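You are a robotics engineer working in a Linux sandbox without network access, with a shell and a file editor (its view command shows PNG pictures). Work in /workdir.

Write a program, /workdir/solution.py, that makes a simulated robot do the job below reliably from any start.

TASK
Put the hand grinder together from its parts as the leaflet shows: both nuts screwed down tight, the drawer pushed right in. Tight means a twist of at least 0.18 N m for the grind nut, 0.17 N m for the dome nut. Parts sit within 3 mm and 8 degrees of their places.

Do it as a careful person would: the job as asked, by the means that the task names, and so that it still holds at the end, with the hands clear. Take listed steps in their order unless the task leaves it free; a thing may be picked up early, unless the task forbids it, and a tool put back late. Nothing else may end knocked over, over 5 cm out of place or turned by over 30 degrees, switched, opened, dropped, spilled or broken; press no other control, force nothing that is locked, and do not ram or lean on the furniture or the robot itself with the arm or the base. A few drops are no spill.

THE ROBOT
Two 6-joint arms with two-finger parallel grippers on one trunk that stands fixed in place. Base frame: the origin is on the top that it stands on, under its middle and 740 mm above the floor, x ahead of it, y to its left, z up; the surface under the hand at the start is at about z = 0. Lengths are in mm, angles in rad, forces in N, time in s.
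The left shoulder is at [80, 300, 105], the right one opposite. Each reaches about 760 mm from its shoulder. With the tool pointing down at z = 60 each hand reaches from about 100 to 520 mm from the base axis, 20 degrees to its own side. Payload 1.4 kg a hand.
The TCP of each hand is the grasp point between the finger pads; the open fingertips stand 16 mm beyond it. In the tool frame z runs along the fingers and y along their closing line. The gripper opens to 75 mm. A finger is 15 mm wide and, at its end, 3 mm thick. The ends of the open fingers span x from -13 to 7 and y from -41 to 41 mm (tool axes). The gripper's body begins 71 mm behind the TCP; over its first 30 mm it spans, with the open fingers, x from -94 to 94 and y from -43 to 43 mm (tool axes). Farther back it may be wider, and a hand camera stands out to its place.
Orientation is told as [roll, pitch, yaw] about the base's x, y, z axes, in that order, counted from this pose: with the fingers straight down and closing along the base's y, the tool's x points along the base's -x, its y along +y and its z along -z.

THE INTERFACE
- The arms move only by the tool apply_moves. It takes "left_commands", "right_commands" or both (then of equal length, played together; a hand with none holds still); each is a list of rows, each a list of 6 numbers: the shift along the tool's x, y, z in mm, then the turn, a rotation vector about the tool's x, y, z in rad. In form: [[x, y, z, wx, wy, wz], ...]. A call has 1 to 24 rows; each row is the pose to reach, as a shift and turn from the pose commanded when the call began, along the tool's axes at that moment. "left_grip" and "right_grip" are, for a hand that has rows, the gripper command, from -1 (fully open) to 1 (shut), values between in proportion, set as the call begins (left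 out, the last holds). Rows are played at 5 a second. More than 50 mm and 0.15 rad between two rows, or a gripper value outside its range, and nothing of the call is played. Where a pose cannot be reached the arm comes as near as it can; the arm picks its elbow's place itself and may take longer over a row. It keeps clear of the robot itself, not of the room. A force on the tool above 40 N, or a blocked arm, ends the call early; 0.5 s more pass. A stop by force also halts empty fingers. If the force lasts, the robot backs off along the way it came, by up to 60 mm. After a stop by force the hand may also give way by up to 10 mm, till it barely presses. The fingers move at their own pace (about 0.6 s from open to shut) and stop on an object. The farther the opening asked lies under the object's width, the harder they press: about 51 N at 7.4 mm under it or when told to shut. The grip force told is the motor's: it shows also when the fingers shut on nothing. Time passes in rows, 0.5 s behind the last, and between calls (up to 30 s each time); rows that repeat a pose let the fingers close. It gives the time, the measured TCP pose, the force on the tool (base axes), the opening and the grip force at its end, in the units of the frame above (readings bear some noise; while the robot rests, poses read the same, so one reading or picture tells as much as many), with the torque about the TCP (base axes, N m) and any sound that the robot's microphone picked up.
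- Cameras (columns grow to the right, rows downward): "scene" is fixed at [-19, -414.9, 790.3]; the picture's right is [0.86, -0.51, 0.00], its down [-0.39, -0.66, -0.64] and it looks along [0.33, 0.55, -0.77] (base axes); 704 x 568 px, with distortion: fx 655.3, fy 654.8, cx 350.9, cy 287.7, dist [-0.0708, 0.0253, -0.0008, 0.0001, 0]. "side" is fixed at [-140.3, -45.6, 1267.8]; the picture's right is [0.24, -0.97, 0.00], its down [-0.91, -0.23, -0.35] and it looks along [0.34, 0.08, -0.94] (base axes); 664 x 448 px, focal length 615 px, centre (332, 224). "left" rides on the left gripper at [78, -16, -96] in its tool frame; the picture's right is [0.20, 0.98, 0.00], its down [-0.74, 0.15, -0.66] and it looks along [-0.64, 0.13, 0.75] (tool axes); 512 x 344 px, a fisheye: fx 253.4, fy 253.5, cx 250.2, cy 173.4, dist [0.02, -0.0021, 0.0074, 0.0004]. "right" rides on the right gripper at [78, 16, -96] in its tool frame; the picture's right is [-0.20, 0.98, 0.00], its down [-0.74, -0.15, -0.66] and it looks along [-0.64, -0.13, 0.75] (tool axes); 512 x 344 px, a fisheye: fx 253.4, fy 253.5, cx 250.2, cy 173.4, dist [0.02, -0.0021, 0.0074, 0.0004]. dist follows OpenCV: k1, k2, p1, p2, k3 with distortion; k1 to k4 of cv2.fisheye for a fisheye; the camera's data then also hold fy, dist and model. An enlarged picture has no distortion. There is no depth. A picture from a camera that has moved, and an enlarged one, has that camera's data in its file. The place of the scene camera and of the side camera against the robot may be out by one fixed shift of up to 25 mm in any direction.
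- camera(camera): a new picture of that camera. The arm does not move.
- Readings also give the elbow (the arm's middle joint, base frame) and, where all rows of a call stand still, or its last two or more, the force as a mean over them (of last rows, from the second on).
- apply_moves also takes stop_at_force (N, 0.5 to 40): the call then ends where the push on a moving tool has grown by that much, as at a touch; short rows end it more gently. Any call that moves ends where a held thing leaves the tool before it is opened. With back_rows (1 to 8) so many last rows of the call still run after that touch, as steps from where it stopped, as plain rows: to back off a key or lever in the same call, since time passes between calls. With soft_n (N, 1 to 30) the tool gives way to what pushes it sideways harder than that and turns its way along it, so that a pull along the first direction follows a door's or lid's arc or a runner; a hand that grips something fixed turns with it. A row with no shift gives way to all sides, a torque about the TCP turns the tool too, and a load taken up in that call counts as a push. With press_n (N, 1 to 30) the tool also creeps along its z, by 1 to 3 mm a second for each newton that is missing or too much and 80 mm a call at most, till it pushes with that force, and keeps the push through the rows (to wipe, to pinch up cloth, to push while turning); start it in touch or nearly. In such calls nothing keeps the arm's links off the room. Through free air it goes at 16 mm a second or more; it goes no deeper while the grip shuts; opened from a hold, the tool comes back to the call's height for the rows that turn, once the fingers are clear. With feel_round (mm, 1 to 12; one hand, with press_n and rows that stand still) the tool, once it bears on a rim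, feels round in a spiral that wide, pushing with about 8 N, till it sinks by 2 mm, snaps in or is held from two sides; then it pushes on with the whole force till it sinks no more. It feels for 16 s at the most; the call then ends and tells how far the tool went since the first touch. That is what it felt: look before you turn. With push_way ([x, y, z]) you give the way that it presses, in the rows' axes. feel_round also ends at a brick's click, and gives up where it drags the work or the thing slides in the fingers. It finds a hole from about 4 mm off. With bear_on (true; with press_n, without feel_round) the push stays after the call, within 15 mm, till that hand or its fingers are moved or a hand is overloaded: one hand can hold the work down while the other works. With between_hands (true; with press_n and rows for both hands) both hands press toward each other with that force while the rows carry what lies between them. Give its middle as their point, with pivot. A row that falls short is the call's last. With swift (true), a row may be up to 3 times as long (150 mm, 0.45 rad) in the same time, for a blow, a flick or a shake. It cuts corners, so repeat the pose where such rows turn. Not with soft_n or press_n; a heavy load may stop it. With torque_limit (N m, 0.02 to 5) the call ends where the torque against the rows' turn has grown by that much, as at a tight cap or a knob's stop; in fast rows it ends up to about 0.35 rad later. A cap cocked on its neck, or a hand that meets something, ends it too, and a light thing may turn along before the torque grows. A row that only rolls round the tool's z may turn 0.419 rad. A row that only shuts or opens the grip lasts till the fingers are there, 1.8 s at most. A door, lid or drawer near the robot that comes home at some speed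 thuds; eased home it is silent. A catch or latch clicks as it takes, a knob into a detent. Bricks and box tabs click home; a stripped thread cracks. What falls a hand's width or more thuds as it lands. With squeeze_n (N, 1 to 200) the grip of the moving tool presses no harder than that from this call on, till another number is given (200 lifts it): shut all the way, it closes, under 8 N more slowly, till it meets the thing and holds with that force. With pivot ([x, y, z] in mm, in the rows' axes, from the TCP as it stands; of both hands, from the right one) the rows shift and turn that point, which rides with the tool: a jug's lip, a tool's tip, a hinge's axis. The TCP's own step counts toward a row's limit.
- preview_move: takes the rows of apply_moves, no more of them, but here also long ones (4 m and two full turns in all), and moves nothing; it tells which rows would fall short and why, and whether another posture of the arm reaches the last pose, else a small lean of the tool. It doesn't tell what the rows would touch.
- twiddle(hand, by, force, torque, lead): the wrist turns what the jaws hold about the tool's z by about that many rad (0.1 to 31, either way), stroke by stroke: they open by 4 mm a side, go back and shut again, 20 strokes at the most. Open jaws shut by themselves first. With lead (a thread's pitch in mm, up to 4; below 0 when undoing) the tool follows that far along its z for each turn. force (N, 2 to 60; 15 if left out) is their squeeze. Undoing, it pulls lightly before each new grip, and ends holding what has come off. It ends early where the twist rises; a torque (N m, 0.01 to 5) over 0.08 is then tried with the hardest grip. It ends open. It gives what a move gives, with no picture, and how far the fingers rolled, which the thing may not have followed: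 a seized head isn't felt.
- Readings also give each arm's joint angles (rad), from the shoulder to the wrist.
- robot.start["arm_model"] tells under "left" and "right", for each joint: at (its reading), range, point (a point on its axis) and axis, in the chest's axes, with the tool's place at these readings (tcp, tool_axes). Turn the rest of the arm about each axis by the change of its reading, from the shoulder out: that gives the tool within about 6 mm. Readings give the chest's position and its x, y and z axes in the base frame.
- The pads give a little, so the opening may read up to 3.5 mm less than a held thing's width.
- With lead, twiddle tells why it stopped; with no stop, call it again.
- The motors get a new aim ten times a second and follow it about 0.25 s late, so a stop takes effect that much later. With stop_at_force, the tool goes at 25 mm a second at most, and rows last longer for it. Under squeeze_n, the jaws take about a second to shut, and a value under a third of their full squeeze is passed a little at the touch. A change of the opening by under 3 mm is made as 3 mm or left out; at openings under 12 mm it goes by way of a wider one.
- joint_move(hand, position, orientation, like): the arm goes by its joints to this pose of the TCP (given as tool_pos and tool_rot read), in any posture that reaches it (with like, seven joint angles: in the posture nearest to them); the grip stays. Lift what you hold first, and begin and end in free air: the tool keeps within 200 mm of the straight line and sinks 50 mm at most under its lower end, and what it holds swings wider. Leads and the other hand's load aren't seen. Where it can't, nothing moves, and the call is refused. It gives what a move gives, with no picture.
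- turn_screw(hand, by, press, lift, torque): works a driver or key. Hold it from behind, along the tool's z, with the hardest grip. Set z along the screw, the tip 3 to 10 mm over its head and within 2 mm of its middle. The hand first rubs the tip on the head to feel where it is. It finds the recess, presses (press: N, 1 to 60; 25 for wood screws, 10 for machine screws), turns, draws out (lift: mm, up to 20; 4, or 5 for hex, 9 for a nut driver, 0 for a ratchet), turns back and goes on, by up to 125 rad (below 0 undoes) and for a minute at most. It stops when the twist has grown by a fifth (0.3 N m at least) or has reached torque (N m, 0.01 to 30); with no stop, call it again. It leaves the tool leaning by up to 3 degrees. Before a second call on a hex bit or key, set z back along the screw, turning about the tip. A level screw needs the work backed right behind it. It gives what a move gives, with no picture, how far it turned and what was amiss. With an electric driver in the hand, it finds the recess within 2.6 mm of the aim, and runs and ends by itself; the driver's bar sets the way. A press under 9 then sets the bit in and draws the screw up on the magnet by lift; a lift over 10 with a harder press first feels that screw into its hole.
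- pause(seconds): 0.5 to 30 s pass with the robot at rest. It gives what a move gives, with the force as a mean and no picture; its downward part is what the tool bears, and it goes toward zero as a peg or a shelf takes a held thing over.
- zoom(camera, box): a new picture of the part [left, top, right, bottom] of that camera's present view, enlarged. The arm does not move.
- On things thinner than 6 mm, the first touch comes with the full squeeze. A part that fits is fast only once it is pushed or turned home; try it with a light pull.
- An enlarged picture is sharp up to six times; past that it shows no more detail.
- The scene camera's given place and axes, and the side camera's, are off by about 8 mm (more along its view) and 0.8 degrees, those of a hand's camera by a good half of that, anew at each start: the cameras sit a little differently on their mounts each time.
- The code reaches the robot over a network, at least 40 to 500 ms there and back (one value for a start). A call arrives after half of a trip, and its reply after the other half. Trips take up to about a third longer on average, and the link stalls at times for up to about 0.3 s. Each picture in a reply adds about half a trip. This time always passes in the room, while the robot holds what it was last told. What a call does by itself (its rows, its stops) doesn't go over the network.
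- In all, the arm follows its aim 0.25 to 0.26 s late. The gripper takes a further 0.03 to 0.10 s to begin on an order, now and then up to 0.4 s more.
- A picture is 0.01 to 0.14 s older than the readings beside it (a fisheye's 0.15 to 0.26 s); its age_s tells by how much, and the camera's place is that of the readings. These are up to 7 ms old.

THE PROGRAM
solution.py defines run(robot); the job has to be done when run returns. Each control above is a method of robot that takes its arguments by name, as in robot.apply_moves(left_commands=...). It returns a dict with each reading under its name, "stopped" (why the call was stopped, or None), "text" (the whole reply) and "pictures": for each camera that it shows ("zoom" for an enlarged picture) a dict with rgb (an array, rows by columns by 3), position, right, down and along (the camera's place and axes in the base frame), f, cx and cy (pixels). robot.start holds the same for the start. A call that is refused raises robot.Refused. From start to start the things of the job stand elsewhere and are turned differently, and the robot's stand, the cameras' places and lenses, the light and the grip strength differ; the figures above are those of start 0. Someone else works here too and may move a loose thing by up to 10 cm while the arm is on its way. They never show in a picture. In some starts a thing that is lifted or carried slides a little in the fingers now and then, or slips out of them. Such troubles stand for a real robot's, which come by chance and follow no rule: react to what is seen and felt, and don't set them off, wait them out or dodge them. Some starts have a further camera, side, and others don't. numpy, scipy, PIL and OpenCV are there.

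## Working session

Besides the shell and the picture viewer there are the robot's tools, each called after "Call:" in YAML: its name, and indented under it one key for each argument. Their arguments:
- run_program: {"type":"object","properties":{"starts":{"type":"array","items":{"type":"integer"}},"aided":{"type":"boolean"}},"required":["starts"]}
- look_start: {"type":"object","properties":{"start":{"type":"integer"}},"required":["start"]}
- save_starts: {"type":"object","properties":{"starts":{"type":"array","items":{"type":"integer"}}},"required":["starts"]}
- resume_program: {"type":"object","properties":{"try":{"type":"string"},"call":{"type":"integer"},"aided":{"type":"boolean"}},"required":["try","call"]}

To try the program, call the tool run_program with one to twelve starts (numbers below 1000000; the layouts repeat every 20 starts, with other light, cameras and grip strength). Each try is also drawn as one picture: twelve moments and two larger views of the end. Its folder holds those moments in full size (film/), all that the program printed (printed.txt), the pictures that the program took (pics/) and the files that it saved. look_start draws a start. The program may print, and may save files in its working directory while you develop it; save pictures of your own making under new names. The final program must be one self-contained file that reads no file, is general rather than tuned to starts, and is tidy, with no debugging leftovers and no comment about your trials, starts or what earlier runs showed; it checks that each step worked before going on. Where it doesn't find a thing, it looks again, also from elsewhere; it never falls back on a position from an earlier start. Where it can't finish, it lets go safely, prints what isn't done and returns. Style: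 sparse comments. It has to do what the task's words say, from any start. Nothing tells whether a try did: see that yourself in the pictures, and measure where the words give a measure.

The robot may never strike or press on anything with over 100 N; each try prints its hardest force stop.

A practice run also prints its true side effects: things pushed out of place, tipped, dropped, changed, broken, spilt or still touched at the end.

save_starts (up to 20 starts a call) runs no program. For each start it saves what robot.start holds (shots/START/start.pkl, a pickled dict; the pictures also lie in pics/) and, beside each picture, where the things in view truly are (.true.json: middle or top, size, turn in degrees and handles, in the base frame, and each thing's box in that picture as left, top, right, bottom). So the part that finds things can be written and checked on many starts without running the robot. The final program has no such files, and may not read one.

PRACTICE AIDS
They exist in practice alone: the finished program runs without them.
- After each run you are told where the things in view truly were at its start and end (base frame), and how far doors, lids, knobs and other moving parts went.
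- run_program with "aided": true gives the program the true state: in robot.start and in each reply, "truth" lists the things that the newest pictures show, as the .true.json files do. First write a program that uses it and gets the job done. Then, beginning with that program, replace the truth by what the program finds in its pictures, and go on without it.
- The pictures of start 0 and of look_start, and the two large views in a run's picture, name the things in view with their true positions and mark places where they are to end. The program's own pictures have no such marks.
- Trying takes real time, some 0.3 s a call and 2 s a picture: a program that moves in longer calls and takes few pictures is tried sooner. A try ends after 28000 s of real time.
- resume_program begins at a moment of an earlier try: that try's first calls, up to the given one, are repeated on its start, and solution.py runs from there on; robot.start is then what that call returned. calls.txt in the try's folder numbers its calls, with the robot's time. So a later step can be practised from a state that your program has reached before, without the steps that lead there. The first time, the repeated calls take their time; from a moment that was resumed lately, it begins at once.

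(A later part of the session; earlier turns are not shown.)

```bash
cd /workdir && wc -l src/*.py && cat src/job.py
```

```text
   196 src/arms.py
   138 src/core.py
   500 src/job.py
   236 src/planner.py
   179 src/shapes.py
   283 src/survey.py
   163 src/vision.py
   270 src/world.py
  1965 total
from planner import *

# ---------------------------------------------------------------- the job

PITCH = 1.25
DRIVEN = ("grind nut", "dome nut", "drawer")
LEADS = {"hopper": 2 * DEG, "crank": 2 * DEG}  # a nut drags the part under it round a little
PECKS = 2.1 * np.array([(0, 0), (0, 0), (1, 0), (-1, 0), (2, 0), (-2, 0), (0, 0), (0, 1), (0, -1), (1, 1), (-1, -1), (1, -1), (-1, 1)])


class Job:
    def __init__(self, robot):
        self.world = World(robot)
        self.arms = [Arm(self.world, hand) for hand in SIDES]
        self.survey, self.planner = Survey(self.world, self.arms), Planner(self.world, self.arms)
        self.snags = Trouble, robot.Refused, ValueError, LookupError, ArithmeticError

    def other(self, arm):
        return self.arms[arm is self.arms[0]]

    def cameras(self, arm):
        return [self.other(arm).hand, arm.hand, *sorted(self.world.lenses.keys() - SIDES.keys())]

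    def find(self, *names):
        """Search for what is not known. A part that has fallen may also have landed on its way in."""
        world, lost = self.world, [name for name in names if name not in self.world.anchors]
        if not self.survey.search("body"):
            raise Trouble("the body was not found")
        for name in lost:
            if name not in world.anchors and world.holders.get(name):
                self.survey.park(0)
                world.put(name, self.place(name, FITS[name].mouth), spreads(1, 1), "body")
                if self.look_at_seat(self.arms[0], name, 0) < .54:
                    world.forget(name)
            if not self.survey.search(name):
                raise Trouble(f"the {name} was not found")
            out, aside, _, turn = self.misfit(name)
            if 0 < out < FITS[name].mouth and aside < 16 and abs(turn) < .3:
                world.put(name, world.pose(name), spreads(1.5, 3), "body")

    def way(self, name):
        return self.world.pose("body")[:3, :3] @ FITS[name].way

    def place(self, name, out=0, turn=0):
        """A part's pose so far out from its seat."""
        return self.world.pose("body") @ shift(FITS[name].seat + FITS[name].way * out) @ spin(Z, turn)

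    def misfit(self, name):
        """How far a part is out along its way, how far beside that way, and its tilt and turn against the body."""
        T, way = inv(self.place(name)) @ self.world.pose(name), FITS[name].way
        turn = 0 if name in TINTS else wrap(heading(T[:3, 0]), np.pi * (1 if name == "hopper" else 2))
        return T[:3, 3] @ way, norm(np.cross(T[:3, 3], way)), slant(T[:3, 2]), turn

    def check_body(self, arm):
        """Make sure where the body is. False if it had to be searched for."""
        world = self.world
        world.loosen("body", spreads(1.5, 1) * LEVEL)
        for camera in self.cameras(arm):
            if world.look(camera, "body", least=.48) > .48:
                say("body", camera, world.scores())
                return True
        say("body lost", world.scores())
        self.survey.find_body_again()
        return False

    def check_held(self, arm, name):
        if arm.load != name or arm.width < 5:
            self.world.forget(name)
            raise Trouble(f"the {name} is not in the hand")

    def look_in_hand(self, arm, name):
        """Measure how the part sits in the fingers, however far it has slid."""
        world, shape = self.world, self.world.shapes[name]
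        self.check_held(arm, name)
        world.loosen(name, spreads(.7, 3))
        for camera in (arm.hand, self.other(arm).hand):
            picture = world.picture(camera, world.middle(name), shape.radius + 12) or world.picture(camera)
            score = world.measure(camera, picture, name)
            say("in hand", camera, world.scores(), apply(inv(arm.pose), world.middle(name)), slant(world.pose(name)[:3, 2]) / DEG)
            for spread in (spreads(2, 5), spreads(4, 12)):
                if score < FOUND:
                    world.loosen(name, spread)
                    score = world.measure(camera, picture, name)
            if score > FOUND:
                break

    def take(self, name):
        world = self.world
        arm, grip, width = self.planner.choose_grip(name)
        planned = world.pose(name) @ grip
        self.planner.failures.append((arm.hand, planned))
        self.other(arm).park()
        arm.travel(shift(HOVER) @ planned, min(width + SPARE, 75))
        if world.holders[name] != "body":
            if not self.survey.inspect(name, arm.hand):
                self.planner.failures.pop()
                raise Trouble(f"the {name} is not where it was")
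            change = step_between(planned, world.pose(name) @ grip)
            if norm(change[:3]) > 12 or norm(change[3:]) > 8 * DEG:
                self.planner.failures.pop()
                return None
            arm.glide(shift(14 * Z) @ world.pose(name) @ grip, hold=1)
            world.loosen(name, spreads(.5, 1))
            if world.look(arm.hand, name, least=.35) < .3:
                say("low look", world.scores())
                raise Trouble(f"the {name} does not show between the fingers")
            say("low look", world.scores(), step_between(planned, world.pose(name) @ grip))
        goal = world.pose(name) @ grip
        arm.glide(shift(2 * Z) @ goal, pace=8, hold=1)
        arm.settle(goal, (1.5, 1.5, .8))
        say("at grip", step_between(goal, arm.pose))
        arm.grip(0, 6, squeeze_n=25)
        say("width", arm.width)
        if not width - 5 < arm.width < width + 2:
            world.loosen(name, spreads(4, 6))
            raise Trouble(f"the {name} was not gripped")
        # the pads centre the part and turn it flat against them
        T = world.pose(name) @ grip
        closing, pad = arm.pose[:3, 1], apply(T, (2, 0, 12))
        T = nudge(T, pad, np.r_[closing * (closing @ (arm.pose[:3, 3] - pad)), np.cross(T[:3, 1], closing)])
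        away = self.way(name) * (FITS[name].clear - self.misfit(name)[0]) + 2 * Z if world.holders[name] else HOVER
        world.put(name, T @ inv(grip), spreads(.8, 2), arm.hand)
        arm.move(away, hold=1)
        self.check_held(arm, name)
        self.planner.failures.pop()
        return arm

    def let_go(self, arm, name, holder, away):
        T = self.world.pose(name)
        arm.grip(min(arm.width + 14, 75), 4)
        self.world.put(name, T, spreads(3, 5), holder)
        arm.move(away, pace=20)

    def put_down(self, arm, name):
        world, rest = self.world, self.planner.choose_rest(arm)
        arm.travel(shift(HOVER) @ rest @ inv(world.pose(name)) @ arm.pose)
        self.look_in_hand(arm, name)
        goal = shift(Z * (world.drop(name, rest) - world.drop(name, world.pose(name)))) @ arm.pose
        arm.glide(shift(3 * Z) @ goal, pace=10, hold=1)
        arm.settle(goal, (4, 4, 1))
        self.let_go(arm, name, None, HOVER)
        self.survey.inspect(name, arm.hand)

    def sight(self, arm, name):
        """Measure a held part against the shaft's top or the drawer's opening, till their offset is sure."""
        world, shape = self.world, self.world.shapes[name]
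        for k, camera in enumerate(self.cameras(arm)):
            own = camera == arm.hand
            target, reach = ((0, -52, 32), 60) if name == "drawer" else (Z * (SHAFT_TOP - 12), 22) if own else (Z * (SHAFT_TOP - 35), 60)
            focus, middle = apply(world.pose("body"), target), world.middle(name)
            picture = world.picture(camera, (focus + middle) / 2, norm(focus - middle) / 2 + max(shape.radius, reach * .8) + 6)
            if not own:
                world.measure_fingers(camera, picture, arm.hand)
            world.measure(camera, picture, "body", focus, reach)
            if world.measure(camera, picture, name) < FOUND and own:
                self.look_in_hand(arm, name)
            say("sight", camera, world.scores(), apply(inv(self.place(name)), world.pose(name)[:3, 3]), world.uncertainty(name, "body"))
            if k and world.uncertainty(name, "body") < .7:
                break

    def mount(self, arm, name, turn):
        world, fit = self.world, FITS[name]
        turn += LEADS.get(name, 0)

        def tool(out, aside=(0, 0)):
            across = unit(np.cross(self.way(name), arm.pose[:3, 1]))
            offset = np.c_[across, np.cross(self.way(name), across)] @ aside + 1.5 * Z * (name == "drawer")
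            return shift(offset) @ self.place(name, out, turn) @ inv(world.pose(name)) @ arm.pose

        if not self.check_body(arm):
            return
        self.planner.failures.append((arm.hand, tool(fit.release)))
        arm.travel(tool(fit.clear))
        self.check_held(arm, name)
        if not self.check_body(arm):
            return
        world.loosen(name, spreads(.7, 2))
        self.sight(arm, name)
        arm.glide(tool(fit.clear), pace=8)
        for k, aside in enumerate(PECKS):
            arm.glide(tool(fit.mouth + 5, aside), pace=12, hold=1)
            arm.settle(tool(fit.mouth + 5, aside))
            if k in (0, 1, 6):
                world.loosen(name, spreads(1, 2.5) if k else spreads(.3, .5))
                world.loosen("body", spreads(.7, .3) * LEVEL * (k > 0))
                self.sight(arm, name)
                arm.settle(tool(fit.mouth + 4, aside))
            depth = max(fit.mouth - 9, fit.release)
            arm.move(self.way(name) * (depth - 2 - self.misfit(name)[0]), pace=3, hold=1)
            self.check_held(arm, name)
            say("peck", aside, depth, np.array(self.misfit(name)))
            if self.misfit(name)[0] < (fit.mouth + depth) / 2:
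                break
        else:
            arm.glide(tool(fit.clear))
            raise Trouble(f"the {name} does not go on")
        self.planner.failures.pop()
        if depth > fit.release:
            arm.glide(tool(fit.release, aside), pace=7, hold=1)
        if self.misfit(name)[0] > fit.release + 1:
            arm.move(-3 * self.way(name), pace=2, hold=1)
        say("lowered", np.array(self.misfit(name)))
        self.check_held(arm, name)
        self.let_go(arm, name, "body", HOVER + 30 * self.way(name) if name == "drawer" else Z * (fit.clear - fit.release))
        if self.look_at_seat(arm, name, fit.release * (name in DRIVEN)) < FOUND and not name.endswith("burr"):
            world.forget(name)

    def look_at_seat(self, arm, name, lowest=None):
        """Measure a part on its way in, between where it was last known and where it may have sunk to. Gives how well it shows."""
        world, (last, _, _, turn) = self.world, self.misfit(name)
        outs = [last] if lowest is None else np.linspace(lowest, last, int(abs(last - lowest) / 6 + 1.7))
        focus, pictures = apply(self.place(name, np.mean(outs), turn), world.shapes[name].middle), []
        round_shaft = np.r_[np.cross(Z, focus - world.pose("body")[:3, 3]), Z] * .1 * (name in LEADS)
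        for camera in self.cameras(arm):
            picture = world.picture(camera, focus, 75)
            if world.measure(camera, picture, "body", focus, 70) > FOUND:
                pictures.append((camera, picture))

        def scores(out, order, least):
            world.put(name, self.place(name, out, turn), spreads(1.5 + 2 * np.abs(self.way(name)), 4), "body")
            world.loosen_along(name, round_shaft)
            return [world.measure(*pictures[i], name, least=least) for i in order]

        trials = np.array([scores(out, range(len(pictures)), np.inf) for out in outs])
        best = norm(trials).argmax()
        shown = [score for score in scores(outs[best], np.argsort(-trials[best]), FOUND) if score][:2]
        say("seat", name, [camera[:2] for camera, _ in pictures], world.scores(), np.array(self.misfit(name)) / [1, 1, DEG, DEG], world.uncertainty(name, "body"))
        return np.mean(shown) if shown and self.misfit(name)[0] > -4 else 0

    def is_on(self, name):
        if self.world.holders[name] != "body":
            return False
        out, aside, tilt, turn = self.misfit(name)
        if name in DRIVEN:
            return out < FITS[name].release + (15 if name == "drawer" else 2.5) and aside < 5
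        return out < 2.5 and aside < 3 and tilt < (10 if name == "crank" else 6) * DEG and abs(turn - LEADS.get(name, 0)) < 5 * DEG

    def recover(self):
        """Get the hands up and clear; a part that is still held stays held."""
        for arm in self.arms:
            if arm.load and arm.width < 5:
                self.world.forget(arm.load)
            with contextlib.suppress(*self.snags):
                if not arm.load and self.world.reply[arm.hand + "_grip_force"] > 3:
                    arm.grip(min(arm.width + 14, 75))
                arm.rise()

    def retry(self, step, *details, tries=10):
        """Repeat a step till it reports that it is done."""
        for _ in range(tries):
            try:
                if step(*details):
                    return
            except self.snags as trouble:
                print("Trying again:", trouble)
                isinstance(trouble, Trouble) or __import__("traceback").print_exc(file=__import__("sys").stdout)  # dev
                self.recover()
        raise Trouble("it did not work in several tries")

    def fetch(self, name):
        """The arm that has the part, taking it if need be; None if the grip has to be chosen anew."""
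        arm = next((arm for arm in self.arms if arm.load == name), None) or self.take(name)
        if arm:
            self.look_in_hand(arm, name)
        return arm

    def make_room(self):
        """Move away what the crank would put out of reach."""
        self.find(*AFTER_CRANK)
        for name in AFTER_CRANK:
            if self.world.holders[name] or not self.planner.stays_within_reach(name):
                arm = self.fetch(name)
                if not arm:
                    return False
                self.put_down(arm, name)
        return True

    def fit(self, name):
        world = self.world
        self.find(name)
        if self.is_on(name):
            return True
        if name in ("ring burr", "lock ring") and world.pose(name)[2, 2] < 0 and not world.holders[name]:
            world.put(name, turned_over(world.shapes[name], world.pose(name)), spreads(3, 5))
        arm = self.fetch(name)
        if arm:
            turn = self.planner.choose_approach(arm)
            if turn is None:
                self.put_down(arm, name)
            else:
                self.mount(arm, name, turn)
        return name in world.anchors and self.is_on(name)

    def reach_arc(self, name, point, tilts, width, solids):
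        """Bring an open hand round a thing on the shaft, ready for the longest turn."""
        arm, tilt, yaws = self.planner.widest_arc(point(), tilts, (width, width + 14), solids)
        if arm is None:
            raise Trouble(f"there is no room to turn the {name}")
        say("arc", arm.hand, tilt, yaws[[0, -1]])
        self.other(arm).park()
        middle = yaws[len(yaws) // 2]
        above = Z * (self.world.pose("body")[2, 3] + SHAFT_TOP + 40 - point()[2])
        arm.travel(pinch(point() + above, middle, max(tilt, .6)), width + 24)
        if not self.check_body(arm):
            raise Trouble("the body is not where it was")
        self.world.look(arm.hand, "body")
        arm.glide(pinch(point() + above, middle, max(tilt, .6)))
        arm.glide(pinch(point() + 4 * Z, middle, tilt), hold=1)
        return arm, tilt, yaws

    def screw(self, name, short=0):
        """Run a nut down stroke by stroke, and tighten it unless it is to stop short of its seat."""
        world, width = self.world, FITS[name].width
        if not self.fit(name):
            return False
        out, height = self.misfit(name)[0], FITS[name].contacts[0][2] + (name == "dome nut")

        def point():
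            return self.place(name, max(out, 0) + height)[:3, 3]

        def arc(yaws):
            return world.joints_for(arm.hand, shift(lead) @ pinch(point(), yaws, tilt))

        arm, tilt, yaws = self.reach_arc(name, point, (.55, .7), width, self.planner.surroundings(name))
        at, lead, firm, tight = len(yaws) // 2, np.zeros(3), out < .5, 0
        for stroke in range(45):
            if stroke % 6 == 0:
                world.loosen(name, spreads([.1, .1, 1], .3))
                picture = world.picture(arm.hand, world.middle(name), 55)
                world.measure(arm.hand, picture, "body", world.middle(name), 45)
                for part in ("hopper", "lock ring", name):
                    if world.holders.get(part) == "body":
                        world.measure(arm.hand, picture, part)
                say("height", world.scores(), out, self.misfit(name)[0])
                out = self.misfit(name)[0]
            arm.follow(arc(yaws[at::-1]), wait=3, hold=1, swing=.14, opening=width + 14)
            goal = pinch(point(), yaws[0], tilt)
            arm.settle(goal, (2.5, 2.5, 1.5))
            lead = np.clip(arm.aim()[:3, 3] - goal[:3, 3], -3, 3)
            arm.grip(0, 4, squeeze_n=50 if firm else 25)
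            gripped, before = arm.width, arm.pose
            if not width - 6 < gripped < width + 1.5:
                at = 0
                break
            if firm:
                free = arm.follow(arc(yaws[:9]), swing=.035, torque_limit=.26)
            else:
                free = arm.follow(arc(yaws), swing=.13, torque_limit=.15)
            turned = -step_between(before, arm.pose)[5]
            at = int(np.clip(round(turned / .1), 0, len(yaws) - 1))
            say("stroke", stroke, firm, free, out, "turned", turned, "w", gripped, arm.width)
            sunk = min(turned / (2 * np.pi) * PITCH, max(out, 0))
            world.anchors[name] = shift(-Z * sunk) @ world.anchors[name]
            out -= sunk
            tight = (tight + 1) * (firm and not free)
            if tight == 2 or (short and out < short):
                break
            firm = not free or (out < .3 and not firm)
        arm.follow(arc(np.linspace(yaws[at], yaws[len(yaws) // 2], 12)), wait=3, opening=width + 14)
        arm.move(Z * (SHAFT_TOP + 40 - FITS[name].seat[2] - height))
        if self.look_at_seat(arm, name) < FOUND and gripped < 12:
            world.forget(name)
            return False
        return self.misfit(name)[0] < 2 and (tight == 2 or short > 0)

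    def line_up_crank(self):
        """The loose crank creeps round as the nut is run down; take it back by its knob."""
        world = self.world
        self.survey.park(0)
        self.look_at_seat(self.arms[0], "crank")
        turn = self.misfit("crank")[3]
        if abs(turn - LEADS["crank"]) < 2.5 * DEG:
            return True
        cost, arm, grip = self.planner.choose_crank_grip()
        if cost == np.inf:
            return abs(turn) < 8 * DEG
        arm.travel(shift(HOVER) @ world.pose("crank") @ grip, 42)
        if self.check_body(arm):
            world.look(arm.hand, "crank")
            goal = world.pose("crank") @ grip
            arm.glide(goal, hold=1)
            arm.settle(goal, (1.5, 1.5, 1.5))
            arm.grip(0, 6, squeeze_n=15)
            say("crank knob", arm.hand, cost, arm.width, step_between(goal, arm.pose))
            if arm.width > 15:
                back = twist(np.r_[0 * Z, Z * (LEADS["crank"] - self.misfit("crank")[3])], world.pose("body")[:3, 3])
                arm.glide(back @ arm.aim(), pace=3, hold=1)
                arm.settle(back @ goal, (1, 1, 2), 3)
                world.put("crank", back @ world.pose("crank"), spreads(1, 2), "body")
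            arm.grip(42)
            arm.move(HOVER)
        return False

    def push_drawer(self):
        """Take the drawer by its knob, so that it does not droop and jam, and slide it home."""
        world = self.world
        if not self.fit("drawer"):
            return False
        cost, arm, tool = self.planner.choose_drawer_grip(world.pose("body"), self.planner.surroundings("drawer"))
        if cost == np.inf:
            raise Trouble("the drawer's knob is out of reach")

        def at_knob():
            return shift(apply(world.pose("drawer"), KNOB) - apply(self.place("drawer"), KNOB)) @ self.place("drawer") @ tool

        def left_to_go():
            return -apply(inv(self.place("drawer")) @ arm.pose @ inv(tool), KNOB)[1] + KNOB[1]

        self.other(arm).park()
        arm.travel(shift(HOVER) @ at_knob(), 38)
        if not self.check_body(arm):
            return False
        world.look(arm.hand, "drawer")
        arm.glide(at_knob(), hold=1)
        arm.settle(at_knob(), (1.5, 1.5, 1.5))
        arm.grip(0, 6, squeeze_n=20)
        say("knob", arm.hand, cost, arm.width, left_to_go())
        inward, out = world.pose("body")[:3, 1], self.misfit("drawer")[0]
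        if 12 < arm.width < 20:
            for mark in np.linspace(out, 2, int(out / 16) + 2):
                arm.move(inward * max(left_to_go() - mark, 0), pace=4, hold=1)
                arm.settle(shift(Z) @ self.place("drawer", mark) @ tool, (3, 3, 1.2), 3)
                say("slid", mark, left_to_go(), step_between(self.place("drawer", mark) @ tool, arm.pose), world.reply[arm.hand + "_ft_force"])
                if left_to_go() > mark + 8:
                    break
            else:
                arm.follow(arm.bearing(self.place("drawer") @ tool[None], 6 * inward), pace=4, hold=2)
                say("pushed", step_between(self.place("drawer") @ tool, arm.pose), world.reply[arm.hand + "_ft_force"])
            world.put("drawer", self.place("drawer", max(left_to_go(), 0)), spreads(2, 3), "body")
            arm.follow(arm.bearing(arm.pose[None], 1.5 * inward), pace=6)
        arm.grip(36)
        arm.move(HOVER / 2 - 35 * inward)
        arm.move(HOVER / 2, opening=75)
        return self.look_at_seat(arm, "drawer") > FOUND and self.misfit("drawer")[0] < 1.7

    def turn_body(self):
        """Take the weight off the body's feet by its shaft, and turn it till its opening can be reached."""
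        world = self.world
        self.find()
        angle = self.planner.choose_turn()
        if angle == 0:
            return True

        def point():
            return apply(world.pose("body"), Z * (SHAFT_TOP - 52))

        arm, tilt, yaws = self.reach_arc("body", point, (.33,), 20, self.planner.surroundings())
        sweep = min(abs(angle), np.ptp(yaws)) * np.sign(angle)
        arc = pinch(point(), yaws[len(yaws) // 2] + np.linspace(-sweep, sweep, 21) / 2, tilt)
        arm.follow(world.joints_for(arm.hand, arc[10::-1]), hold=1)
        arm.settle(arc[0], (1.5, 1.5, 3))
        arm.grip(0, 6, squeeze_n=200)
        say("shaft", arm.width, sweep, step_between(arc[0], arm.pose))
        if arm.width > 5:
            for force in (10, 14, 16, 18):
                arm.follow(arm.bearing(arc[:1], force * Z), pace=6, hold=1)
                say("lifted", force, arm.width, step_between(arc[0], arm.pose), world.reply[arm.hand + "_ft_force"])
                if arm.pose[2, 3] > arc[0, 2, 3] + 10:
                    break
            arm.follow(arm.bearing(arc, force * Z), swing=.07, hold=1)
            say("swung", arm.width, step_between(arc[-1], arm.pose), world.reply[arm.hand + "_ft_force"], world.reply[arm.hand + "_wrist_torque"])
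            arm.follow(arm.bearing(arc[-1:], 0 * Z), pace=4, hold=1)
        arm.grip(75)
        arm.glide(pinch(point() + 92 * Z, yaws[len(yaws) // 2], .6))
        expected = world.pose("body") @ spin(Z, sweep)  # dev
        self.survey.find_body_again()
        say("turned", angle, step_between(expected, world.pose("body")), world.pose("body")[:3, 3])
        return False

    def steps(self):
        yield "the body turned to where it can be worked on", self.turn_body
        for name in FITS:
            if name == "crank":
                yield "room made for the crank", self.make_room
            yield f"the {name} fitted", self.fit, name
            if name == "dome nut":
                yield "the dome nut run down", self.screw, name, 1.1
                yield "the crank lined up", self.line_up_crank
            if name.endswith("nut"):
                yield f"the {name} tightened", self.screw, name
        yield "the drawer pushed in", self.push_drawer

    def run(self):
        steps = list(self.steps())
        try:
            self.retry(self.survey.begin, tries=3)
            while steps:
                self.retry(*steps[0][1:])
                print("Done:", steps.pop(0)[0], flush=True)
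        except self.snags as trouble:
            print(f"Stopped, as {trouble}. Not done:", "; ".join(step[0] for step in steps))
        for arm in self.arms:
            with contextlib.suppress(*self.snags):
                if arm.load:
                    self.put_down(arm, arm.load)
        self.survey.park(0)


def run(robot):
    Job(robot).run()
```

View /workdir/runs/047_start103/film.png

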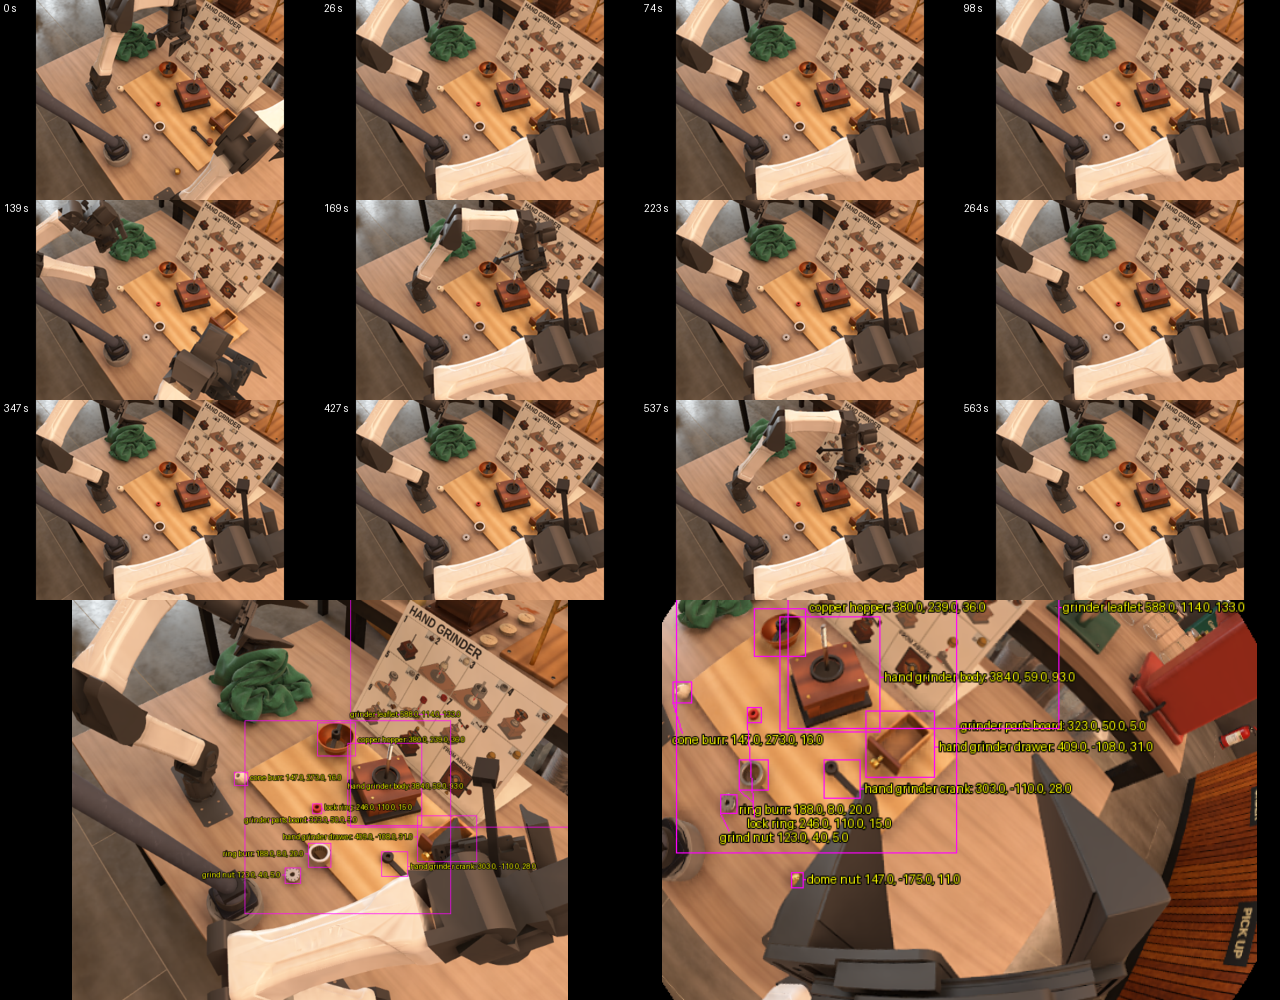

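```bash
cd /workdir && ls runs/047_start103 && sed -n 30,75p runs/047_start103/calls.txt | cut -c1-220
```

```text
calls.txt
film
film.png
pics
printed.txt
solution.py
30 75.6 s zoom
31 76.5 s zoom
32 77.3 s zoom
33 78.8 s zoom
34 81.2 s zoom
35 82.0 s zoom
36 84.1 s zoom
37 84.8 s zoom
38 85.5 s zoom
39 86.2 s zoom
40 88.0 s zoom
41 88.6 s zoom
42 89.2 s zoom
43 89.8 s zoom
44 91.7 s zoom
45 92.3 s zoom
46 93.0 s zoom
47 94.4 s zoom
48 96.0 s zoom
49 96.6 s zoom
50 97.4 s zoom
51 98.5 s zoom
52 99.4 s zoom
53 100.0 s zoom
54 100.5 s zoom
55 101.0 s zoom
56 102.0 s zoom
57 103.0 s zoom
58 103.9 s zoom
59 104.9 s zoom
60 105.5 s zoom
61 111.5 s apply_moves
62 114.7 s apply_moves
63 120.2 s apply_moves
64 123.4 s apply_moves
65 123.6 s camera
66 124.1 s camera
67 124.6 s camera
68 124.9 s camera
69 125.7 s zoom
70 126.4 s zoom
71 127.0 s zoom
72 127.7 s zoom
73 128.4 s zoom
74 129.1 s zoom
75 129.9 s zoom
```

```bash
cd /workdir && cat src/planner.py src/arms.py
```

```text
from survey import *

# ---------------------------------------------------------------- choosing grips

# Where a part is gripped, and its seat in the body. The rest are distances out from that seat along its way:
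# where it is let go, where it first has to be in line, and where it is clear of the body.
Fit = collections.namedtuple("Fit", "width contacts seat way release mouth clear")
FITS = {
    "cone burr": Fit(29, [(0, 0, 7), (0, 0, 11)], Z * 64.5, Z, 9, 101.5, 118),
    "ring burr": Fit(44, [(0, 0, 15), (0, 0, 19)], Z * 64, Z, 2.5, 14, 118),
    "hopper": Fit(20, [(0, 0, 45.5)], Z * 72, Z, 1, 63.5, 110),
    "grind nut": Fit(30, [(0, 0, 7), (0, 0, 10)], Z * 124, Z, 7.5, 42, 58),
    "lock ring": Fit(20, [(0, 0, 7), (0, 0, 10)], Z * 134, Z, 1.5, 32, 48),
    "crank": Fit(22.8, [(0, 0, 9.8)], Z * 144, Z, .3, 22, 38),
    "dome nut": Fit(24, [(0, 0, 7.5), (0, 0, 11)], Z * 156, Z, 7, 10, 26),
    "drawer": Fit(58.2, [(0, 33, 25), (0, 48, 25)], np.array([0, -52, 14]), -Y, 47, 88.4, 108),
}
AFTER_CRANK = ("dome nut", "drawer")
SPARE = 16
HOVER = 45 * Z
REGRASP = 2.5
KNOB = np.array([0, -23.6, 21.5])
Grips = collections.namedtuple("Grips", "poses kinds widths costs taken", defaults=[False])


def pinch(point, yaw, tilt, depth=3):
    """The tool with its pads on a point, depth mm back from the fingertips."""
    return shift(point) @ pointing(yaw, tilt) @ shift((-2, 0, depth - 16))


def grips_on(name, skew=0, turn=0):
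    """All grips on a part, in its own frame. Those of one kind differ only by the part's symmetry."""
    fit, rows = FITS[name], []
    yaws = {"crank": circle(4), "drawer": circle(2) + np.pi / 2}.get(name, circle(24)) + turn
    tilts = np.arange(-40, 61, 10) if name in ("hopper", "drawer") else np.arange(-180, 180, 10)
    for (second, point), depth, tilt in itertools.product(enumerate(fit.contacts), (3, 6), tilts * DEG):
        shallow = (depth < 6) * (1.7 if second and name in TINTS else .4)
        cost = .5 * min(abs(tilt - .65), 1) + .8 * second + shallow + 2 * abs(skew)
        rows.append((shift(point) @ spin(Z, yaws) @ spin(X, skew) @ pinch(0 * Z, 0, tilt, depth), fit.width, cost))
    if name in TINTS:
        height = np.ptp(PIECES[name][0].grid[..., 2])
        rows.append((shift(Z * height / 2) @ spin(Z, yaws) @ spin(X, np.pi / 2) @ DOWN @ shift(-8 * Z), height, 1))
    poses, widths, costs = zip(*rows)
    kinds = np.arange(len(rows) * len(yaws)) // (len(yaws) if name in TINTS else 1)
    grips = Grips(np.vstack(poses), kinds, np.repeat(widths, len(yaws)), np.repeat(costs, len(yaws)))
    if name == "drawer":
        # the fingers have to close past its front, which is wider than its box
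        edges = [(np.interp(z, FINGER[:, 4], x), 0, z) for x in FINGER.T[:2] for z in range(-59, 17, 3)]
        grips.costs[hull_distance(apply(grips.poses, edges), *DRAWER_FRONT.hull).min(1) < 4] = np.inf
    return grips


class Planner:
    def __init__(self, world, arms):
        self.world, self.arms, self.failures = world, arms, []

    def strain(self, arm, tools, way, widths, solids):
        """How awkward it is to bring the tool to each pose from out along a way; inf where it cannot be done."""
        q = self.world.joints_for(arm.hand, shift(way * np.array([[0], [.3], [1]]))[:, None] @ tools)
        room = joint_room(q).min(0)
        cost, i = np.full(len(tools), np.inf), np.flatnonzero(room > .05)
        touch = [name for name in solids if name in ("board", "body", "it") or self.world.holders.get(name) == "body"]
        others = {name: pieces for name, pieces in solids.items() if name != "it"}
        gaps = arm.gaps(q[:, i].reshape(-1, 6), widths[1], others, touch).reshape(3, -1).min(0)
        cost[i] = np.where(gaps > 2, np.maximum(22 - gaps, 0) / 20, np.inf)
        i = np.flatnonzero(cost < np.inf)
        shut = arm.gaps(q[0, i], widths[0], solids, touch)
        wide = arm.gaps(q[:, i].reshape(-1, 6), widths[1], solids, touch).reshape(3, -1).min(0)
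        cost[i] += np.where(np.minimum(shut, wide) > 0, 3 * np.maximum(.3 - room[i], 0) + .12 * np.abs(q[0, i, 4:]).sum(1), np.inf)
        for hand, T in self.failures:
            cost += 1.5 * (hand == arm.hand) * np.exp(-norm(tools[:, :3, 3] - T[:3, 3]) / 60 - norm(norm(tools[:, :3, :3] - T[:3, :3])))
        return cost

    def costs(self, arm, name, T, grips, solids, way=HOVER):
        cost, solids = grips.costs.astype(float), {**solids, "it": [] if grips.taken else self.world.pieces(name, T)}
        for width in np.unique(grips.widths):
            i = (grips.widths == width) & (cost < np.inf)
            cost[i] += self.strain(arm, T @ grips.poses[i], way, (width + 3, min(width + SPARE, 75)), solids)
        return cost

    def mount_costs(self, arm, name, grips, solids, body):
        """For each grip, the cost of fitting the part, and the turn about its own axis at which that is best done."""
        fit, turns = FITS[name], circle(2 if name == "hopper" else 1)
        if name == "crank":
            # gripped across its arm, the crank droops and jams
            grips = grips._replace(costs=np.where(np.abs(grips.poses[:, 0, 1]) > .7, grips.costs, np.inf))
        gone = [part for part in list(FITS)[:list(FITS).index(name)] if self.world.holders.get(part) != "body"]
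        solids = {key: pieces for key, pieces in solids.items() if key not in gone}
        place, way = body @ shift(fit.seat + fit.way * fit.release), body[:3, :3] @ fit.way * (fit.clear - fit.release)
        costs = np.array([self.costs(arm, name, place @ spin(Z, turn), grips, solids, way) for turn in turns])
        return costs.min(0), turns[costs.argmin(0)]

    def surroundings(self, *without):
        """What stands about once the idle arm is parked."""
        world = self.world
        parked = {arm.hand: arm_pieces(arm.hand, world.frames(arm.hand, arm.lookouts[0]), 75) for arm in self.arms}
        return {**world.solids(without), **parked}

    def with_crank(self, solids):
        return {**solids, "body": solids["body"] + self.world.pieces("crank", self.world.pose("body") @ shift(FITS["crank"].seat))}

    def stays_within_reach(self, name):
        """Whether a part can still be gripped once the crank stands out from the shaft."""
        solids, T = self.with_crank(self.surroundings(name, "crank")), self.world.pose(name)
        return sum(np.isfinite(self.costs(arm, name, T, grips_on(name), solids)).sum() for arm in self.arms) > 3

    def rests(self, name, solids):
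        """Poses in which a part could be put down to be gripped anew."""
        world, shape = self.world, self.world.shapes[name]
        grid = np.array([(x, y, 25.) for x in range(160, 421, 15) for y in range(-240, 271, 15)])
        free = np.min([hull_distance(grid, *piece.hull) for key, pieces in solids.items() if key != "board" for piece in pieces], 0)
        usable = (np.abs(world.beyond_board(grid)) > shape.radius + 10) & (world.beyond_board(grid) < shape.radius + 60)
        usable &= apply(inv(world.pose("leaflet")), grid)[:, 1] < -60
        merit = np.where(usable, 4 * np.minimum(free - shape.radius, 50), -999)
        spots = {np.argmax(merit - norm(grid[:, :2] - (290, y))) for y in (-100, 0, 100)}
        turns = spin(Z, circle(12))
        ways = [SAME, *(turns @ spin(Y, np.pi / 2))] if name in TINTS else list(turns)
        roll = world.pose(name)[2, 1]
        if name == "crank" and abs(roll) > .7:
            ways += list(turns @ spin(X, np.sign(roll) * 76 * DEG))
        return [world.laid(name, shift(grid[i] - apply(R, shape.middle)) @ R) for i in spots for R in ways]

    def by_kind(self, grips, costs):
        """The least cost of each kind of grip, for each arm."""
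        return np.array([costs(arm).reshape(grips.kinds[-1] + 1, -1).min(1) for arm in self.arms])

    def detours(self, name, solids):
        """Rests, what each kind of grip costs there, and what it costs to get from each to the part's seat."""
        solids = self.with_crank(solids) if name in AFTER_CRANK else solids
        grips, rests = grips_on(name), self.rests(name, solids)
        goal = self.by_kind(grips, lambda arm: self.mount_costs(arm, name, grips, solids, self.world.pose("body"))[0])
        tables = np.array([self.by_kind(grips, lambda arm: self.costs(arm, name, T, grips, solids)) for T in rests])
        for _ in range(3):
            onward = (tables + goal).min((1, 2))
            goal = np.minimum(goal, (tables + onward[:, None, None]).min(0) + REGRASP)
        return rests, onward, goal

    def choose_grip(self, name):
        """The arm, the grip and its width that lead best to the part's seat."""
        grips, solids, T = grips_on(name), self.surroundings(name), self.world.pose(name)
        here, poses = np.full((2, len(grips.poses)), np.inf), np.array([grips.poses] * 2)
        for skew, turn in itertools.product((0, .15, -.15, .3, -.3), (0, .17, -.17)):
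            # in a tight spot, a part is gripped a little askew
            if here.min() > 1.5:
                skewed = grips_on(name, skew, turn)
                costs = np.array([self.costs(arm, name, T, skewed, solids) for arm in self.arms])
                here, poses = np.minimum(here, costs), np.where((costs < here)[..., None, None], skewed.poses, poses)
        goal = self.by_kind(grips, lambda arm: self.mount_costs(arm, name, grips, solids, self.world.pose("body"))[0])
        total = here + goal[:, grips.kinds]
        if total.min() > REGRASP + 1.5 and here.min() < np.inf:
            total = here + self.detours(name, solids)[2][:, grips.kinds]
        if total.min() == np.inf:
            raise Trouble(f"the {name} cannot be gripped")
        side, i = np.unravel_index(total.argmin(), total.shape)
        say("grip", name, self.arms[side].hand, total.min(), here[side, i], (here + goal[:, grips.kinds]).min(), "phi", slant(-grips.poses[i][:3, 2]) / DEG,
            "tilt", slant(-(T @ grips.poses[i])[:3, 2]) / DEG, grips.widths[i])
        return self.arms[side], poses[side, i], grips.widths[i]

    def held(self, arm):
        """The present grip, for each turn of the part about its axis that leaves it the same."""
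        turns = circle(24 if arm.load in TINTS else 1)
        poses = spin(Z, turns) @ inv(self.world.pose(arm.load)) @ arm.pose
        return turns, Grips(poses, 0 * turns, 0 * turns + arm.width + 1, 0 * turns, True)

    def choose_approach(self, arm):
        """The turn at which the held part can be fitted; None if it has to be gripped anew."""
        (turns, grips), solids = self.held(arm), self.surroundings(arm.load)
        for slack in (0, 3):
            costs, own = self.mount_costs(arm, arm.load, grips, solids, shift(Z * slack) @ self.world.pose("body"))
            if costs.min() < 4.5:
                return (turns + own)[costs.argmin()]
        return None

    def choose_rest(self, arm):
        """A pose to let go of the held part in, as little above the ground as the fingers allow."""
        (turns, grips), solids = self.held(arm), self.surroundings(arm.load)
        rests, onward, _ = self.detours(arm.load, solids)
        options = []
        for height in (1, 3, 5, 8, 12, 20):
            for T, rest in zip(shift(Z * height) @ rests, np.minimum(onward, 20) + height):
                if not options or rest < min(options, key=first)[0]:
                    costs = self.costs(arm, arm.load, T, grips, solids)
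                    options.append((costs.min() + rest, T @ spin(Z, turns[costs.argmin()])))
        cost, T = min(options, key=first)
        if cost == np.inf:
            raise Trouble(f"there is no place for the {arm.load}")
        return T

    def widest_arc(self, point, tilts, widths, solids):
        """The arm, the tilt and the falling yaws of the longest turn that a hand can make about an upright axis."""
        best = (0, None, None, [])
        for arm, tilt in itertools.product(self.arms, tilts):
            yaws = heading(point - arm_base(arm.hand)) + np.linspace(1.7, -1.7, 35)
            cost = self.strain(arm, pinch(point, yaws, tilt), 8 * Z, widths, solids)
            for good, run in itertools.groupby(range(len(yaws)), lambda i: cost[i] < 1.4):
                run = list(run)
                if good and len(run) > 4:
                    best = max(best, ((2 - cost[run]).sum(), arm, tilt, yaws[run]), key=first)
        return best[1:]

    def easiest(self, T, tools, extra, *conditions):
        """The cost, the arm and the best of some tool poses, which are given in the frame of a thing at T."""
        costs = [self.strain(arm, T @ tools, *conditions) + extra for arm in self.arms]
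        side, i = np.unravel_index(np.argmin(costs), np.shape(costs))
        return np.min(costs), self.arms[side], tools[i]

    def choose_crank_grip(self):
        yaw, tilt = np.array(list(itertools.product(circle(24), (.3, .5, .7, .9)))).T
        tools = pinch((84, 0, 25), yaw, tilt, 5)
        return self.easiest(self.world.pose("crank"), tools, .5 * np.abs(np.sin(yaw)), HOVER, (28, 42), self.surroundings())

    def choose_drawer_grip(self, body, solids):
        roll, tilt = np.array(list(itertools.product(np.linspace(-.8, .8, 9), (.8, .9, 1)))).T
        tools = shift(KNOB) @ spin(Y, roll) @ pinch(0 * Z, np.pi / 2, tilt, 4)
        return self.easiest(body @ shift(FITS["drawer"].seat), tools, np.abs(roll), -55 * body[:3, 1], (18, 36), solids)

    def choose_turn(self):
        """How far the body has to be turned for the crank and the drawer to go on."""
        world, totals = self.world, []
        angles = np.array(sorted(range(-165, 181, 15), key=abs)) * DEG
        for angle in angles:
            body, solids, total = world.pose("body") @ spin(Z, angle), self.surroundings(*PARTS), .5 * abs(angle) + .8 * (angle != 0)
            solids["body"] = world.pieces("body", body)
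            for name, fit in FITS.items():
                if name in ("crank", "drawer"):
                    total += min(self.mount_costs(arm, name, grips_on(name), solids, body)[0].min() for arm in self.arms)
                if name != "drawer":
                    solids["body"] += world.pieces(name, body @ shift(fit.seat))
            runway = apply(body, [(x, -185, 20) for x in (-40, 40)])
            if min(hull_distance(runway, *solids[name][0].hull).min() for name in ("leaflet", "trunk")) < 10:
                total = np.inf
            totals.append(total + self.choose_drawer_grip(body, solids)[0])
            if totals[0] < 3:
                break
        say("turn costs", np.array(totals))
        return angles[np.argmin(totals)]
from world import *

# ---------------------------------------------------------------- moving an arm

LOOKOUTS = np.array([(.45, -.6, 1.7, 1.35, .85, -1.8), (-.63, -.27, 1.66, 1.45, -.2, 1.75),
                     (-.39, -.95, 2.06, 1.43, -.58, 1.64), (-.12, -.56, 1.62, 1.43, .72, -1.84)])
STIFFNESS = np.array([80, 80, 80, 6.7, 6.7, 6.7])  # N m per rad
SWEEP = np.array([350, 400, 400, 220, 170, 100])  # mm that the hand moves per rad
TIPS = 10


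class Arm:
    def __init__(self, world, hand):
        self.world, self.hand, self.setbacks, self.rng = world, hand, 0, np.random.default_rng(0)
        self.lookouts = LOOKOUTS * [SIDES[hand], 1, 1, 1, SIDES[hand], SIDES[hand]]
        self.take_command()

    @property
    def pose(self):
        return self.world.tool(self.hand)

    @property
    def width(self):
        return self.world.widths[self.hand]

    @property
    def load(self):
        return next((name for name in self.world.anchors if self.world.holders[name] == self.hand), None)

    def take_command(self):
        """Rows count from the commanded pose, so make that pose known."""
        self.command = read_tool(self.world.reply, self.hand)
        angles = Rotation.from_matrix((self.command @ DOWN)[:3, :3]).as_euler("xyz")
        with contextlib.suppress(self.world.robot.Refused):
            self.world.note(self.world.robot.joint_move(hand=self.hand, position=self.command[:3, 3].tolist(), orientation=angles.tolist()))

    def aim(self):
        return self.world.frames(self.hand, solve_joints(self.hand, self.command))[-1]

    def bearing(self, tools, force):
        """The postures to ask for, so that the soft joints reach these poses while the pads exert a force."""
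        q = self.world.joints_for(self.hand, tools)
        *frames, tool = link_frames(self.hand, q)
        pads = apply(tool, [(2, 0, 13)])[:, 0]
        levers = [np.cross(frame[:, :3, :3] @ axis, pads - frame[:, :3, 3]) for frame, axis in zip(frames, AXES)]
        return q + (levers @ force).T / 1000 / STIFFNESS

    def play(self, joints, opening=None, **options):
        """Run through postures, one a row. False if that was cut short."""
        if np.isnan(joints).any():
            raise Trouble(f"the {self.hand} arm cannot reach")
        poses = link_frames(self.hand, np.clip(joints, LOWEST + .005, HIGHEST - .005))[-1]
        if opening is not None:
            options[self.hand + "_grip"] = float(np.clip(1 - opening / 37.5, -1, 1))
        for i in range(0, len(poses), 24):
            options[self.hand + "_commands"] = [step_between(SAME, inv(self.command) @ T).tolist() for T in poses[i:i + 24]]
            reply = self.world.robot.apply_moves(**options)
            self.world.note(reply)
            self.command = poses[i:i + 24][-1]
            if reply["stopped"] or "out of reach" in reply["text"]:
                say("stopped:", reply["stopped"] or reply["text"].split("out of reach")[1][:200])
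            if "commanded pose is now the measured" in reply["text"]:
                self.command = read_tool(reply, self.hand)
                if "left the tool" in reply["text"] and self.load:
                    self.world.forget(self.load)
                    raise Trouble(f"a part slipped out of the {self.hand} hand")
                return False
            if reply["stopped"] or "out of reach" in reply["text"]:
                self.take_command()
                self.setbacks += 1
                raise Trouble(f"the {self.hand} arm fell short")
        return True

    def follow(self, joints, pace=40, hold=0, wait=0, swing=.125, **options):
        """Run along a finely sampled path, by pace mm and swing rad a row at most, with still rows before and after."""
        joints = np.vstack([solve_joints(self.hand, self.command), joints])
        T = link_frames(self.hand, joints)[-1]
        turn = np.arccos(np.clip(((T[1:, :3, :3] * T[:-1, :3, :3]).sum((1, 2)) - 1) / 2, -1, 1))
        rows = np.r_[0, np.cumsum(np.maximum(norm(np.diff(T[:, :3, 3], axis=0)) / pace, turn / swing) + 1e-9)]
        if np.isnan(rows).any():
            raise Trouble(f"the {self.hand} arm cannot reach")
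        marks = np.r_[[0] * wait, np.linspace(0, rows[-1], int(rows[-1]) + 2)[1:], [rows[-1]] * hold]
        return self.play(np.array([np.interp(marks, rows, column) for column in joints.T]).T, **options)

    def glide(self, T, pace=15, **options):
        """Go straight to a pose."""
        start = self.aim()
        step = step_between(start, T)
        line = np.array([nudge(start, start[:3, 3], step * t) for t in np.linspace(0, 1, 9)[1:]])
        return self.follow(self.world.joints_for(self.hand, line), pace, **options)

    def move(self, by, **options):
        return self.glide(shift(by) @ self.aim(), **options)

    def grip(self, opening, rows=4, **options):
        return self.follow(solve_joints(self.hand, self.command), hold=rows, opening=opening, **options)

    def settle(self, T, within=(.8, .8, 1), tries=5):
        """Work the tool onto a pose against the joints' friction."""
        for _ in range(tries):
            miss, aim = step_between(self.pose, T), self.aim()
            if (np.abs(miss[:3]) < within).all() and norm(miss[3:]) < DEG:
                return True
            lead = step_between(T, aim) + .7 * miss
            self.glide(nudge(T, T[:3, 3], np.clip(lead, -spreads(9, 3), spreads(9, 3))), pace=3, hold=1)
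        return False

    def gaps(self, q, width, solids=None, touch=(), laden=False):
        """The free space round the arm in each posture. The fingertips may come close to what is in `touch`."""
        world, balls = self.world, hand_balls(self.hand, width)
        balls[:, 3] += .05 * np.clip(8 - balls[:, 2], 0, 100)
        frames = world.frames(self.hand, q)
        foot, shoulder, elbow, wrist = (frame[:, :3, 3] for frame in frames[:4])
        points = apply(frames[-1], balls[:-2, :3])
        own = np.min([rod_distance(points, *rod) for rod in ((foot, shoulder), (shoulder, elbow), (elbow, wrist))], 0)
        gaps = (own - balls[:-2, 3] - 56).min(1)
        if laden and self.load:
            outline = apply(inv(self.pose) @ world.pose(self.load), world.shapes[self.load].start)
            outline = outline[np.unique(np.floor(outline / 12), axis=0, return_index=True)[1]]
            balls = np.vstack([balls, np.c_[outline, np.full(len(outline), 2)]])
        forearm = elbow[:, None] + (wrist - elbow)[:, None] * np.linspace(0, 1, 5)[:, None]
        points, radii = np.hstack([apply(frames[-1], balls[:, :3]), forearm]), np.r_[balls[:, 3], [55] * 5]
        near = np.where(np.arange(len(radii)) < TIPS, 8, 1)
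        gaps = np.minimum(gaps, ((points[..., 2] - radii) * (near if touch else 1)).min(1))
        for name, pieces in (solids or world.solids([self.load])).items():
            for piece in pieces * (name != self.hand):
                close = hull_distance(frames[-1][:, :3, 3], *piece.hull) < (600 if name in (*SIDES, "trunk") else 230)
                berth = (name in SIDES) * (32 * (piece.hull[0][2, 3] > 260) + 4 * min(self.setbacks, 4))
                free = (hull_distance(points[close], *piece.hull) - radii - berth) * (near if name in touch else 1)
                gaps[close] = np.minimum(gaps[close], free.min(1, initial=999))
        return gaps

    def way_out(self, q, width, steps):
        """Postures that lead from a tight spot to where there is more room."""
        path = [q]
        for _ in range(steps):
            moves = np.vstack([0 * q, 14 * unit(self.rng.normal(size=(100, 6))) / SWEEP])
            options = np.clip(path[-1] + moves, LOWEST + .04, HIGHEST - .04)
            path.append(options[np.minimum(self.gaps(options, width, laden=True), 45).argmax()])

    def detour(self, start, goal, width):
        """A clear path in joint space, as short as random tries find it; None if they find none."""
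        ends = self.gaps(np.array([start, goal]), width, laden=True)
        detours = [[], [self.lookouts[0]]]
        for _ in range(150):
            rise = self.rng.normal(0, [.2, .3, .25, .25, .2, .3]) * self.rng.uniform(.2, 1.3) - [0, .15, 0, 0, 0, 0]
            detours += [[start + (goal - start) * self.rng.uniform() + rise], [start + rise, goal + rise]]
        paths = [np.array([start, *np.clip(np.reshape(vias, (-1, 6)), LOWEST + .04, HIGHEST - .04), goal]) for vias in detours]
        legs = [norm(np.diff(path, axis=0) * SWEEP) for path in paths]
        for i in np.argsort([leg.sum() + 20 * len(leg) for leg in legs]):
            done = np.r_[0, np.cumsum(legs[i])]
            marks = np.linspace(0, done[-1], int(done[-1] / 12) + 2)
            q = np.array([np.interp(marks, done, column) for column in paths[i].T]).T
            need = np.minimum(np.minimum(ends[0] - 2 + .08 * marks, ends[1] - 2 + .08 * marks[::-1]), 22)
            if not np.isnan(solve_joints(self.hand, link_frames(self.hand, q)[-1])).any():
                if all((self.gaps(q[k], width, laden=True) > need[k]).all() for k in (slice(2, None, 5), slice(None))):
                    return q
        return None

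    def route(self, goal, width):
        for steps in (0, 5, 14):
            out, back = (self.way_out(q, width, steps) for q in (solve_joints(self.hand, self.command), goal))
            between = self.detour(out[-1], back[-1], width)
            if between is not None:
                return np.vstack([out, between, back[::-1]])
        raise Trouble(f"no clear way for the {self.hand} arm")

    def travel(self, goal, opening=None):
        """Go to a pose or a posture round whatever is in the way."""
        q = goal if goal.ndim == 1 else self.world.joints_for(self.hand, goal)
        if joint_room(q) < 0:
            raise Trouble(f"the {self.hand} arm cannot reach")
        if norm(q - self.world.joints[self.hand]) > .03 or opening is not None:
            path = self.route(q, max(self.width, opening or 0))
            if not self.follow(path, 30 if self.load else 42, hold=1, opening=opening):
                raise Trouble(f"the {self.hand} arm was stopped on its way")

    def park(self, lookout=0):
        self.travel(self.lookouts[lookout], None if self.load or self.width > 72 else 75)

    def withdraw(self):
        """Go a short way straight to where there is most room."""
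        ways = np.array([80 * spin(Z, a)[:3, 0] + Z * rise for a in np.arange(12) * np.pi / 6 for rise in (10, 40)])
        line = shift(ways[:, None] * np.linspace(.2, 1, 5)[:, None]) @ self.aim()
        q = self.world.joints_for(self.hand, line.reshape(-1, 4, 4))
        gaps = np.where(joint_room(q) > 0, self.gaps(np.nan_to_num(q), self.width), -999).reshape(-1, 5)
        if gaps[:, 0].max() < 60:
            self.move(ways[gaps.sum(1).argmax()])

    def rise(self):
        """Go straight up till there is room."""
        q = self.world.joints_for(self.hand, shift(Z * np.arange(0, 140, 10)[:, None]) @ self.aim())
        q = q[np.cumprod(joint_room(q) > .02) > 0]
        if len(q):
            self.move(Z * 10 * np.minimum(self.gaps(q, self.width, laden=True), 20).argmax())
```

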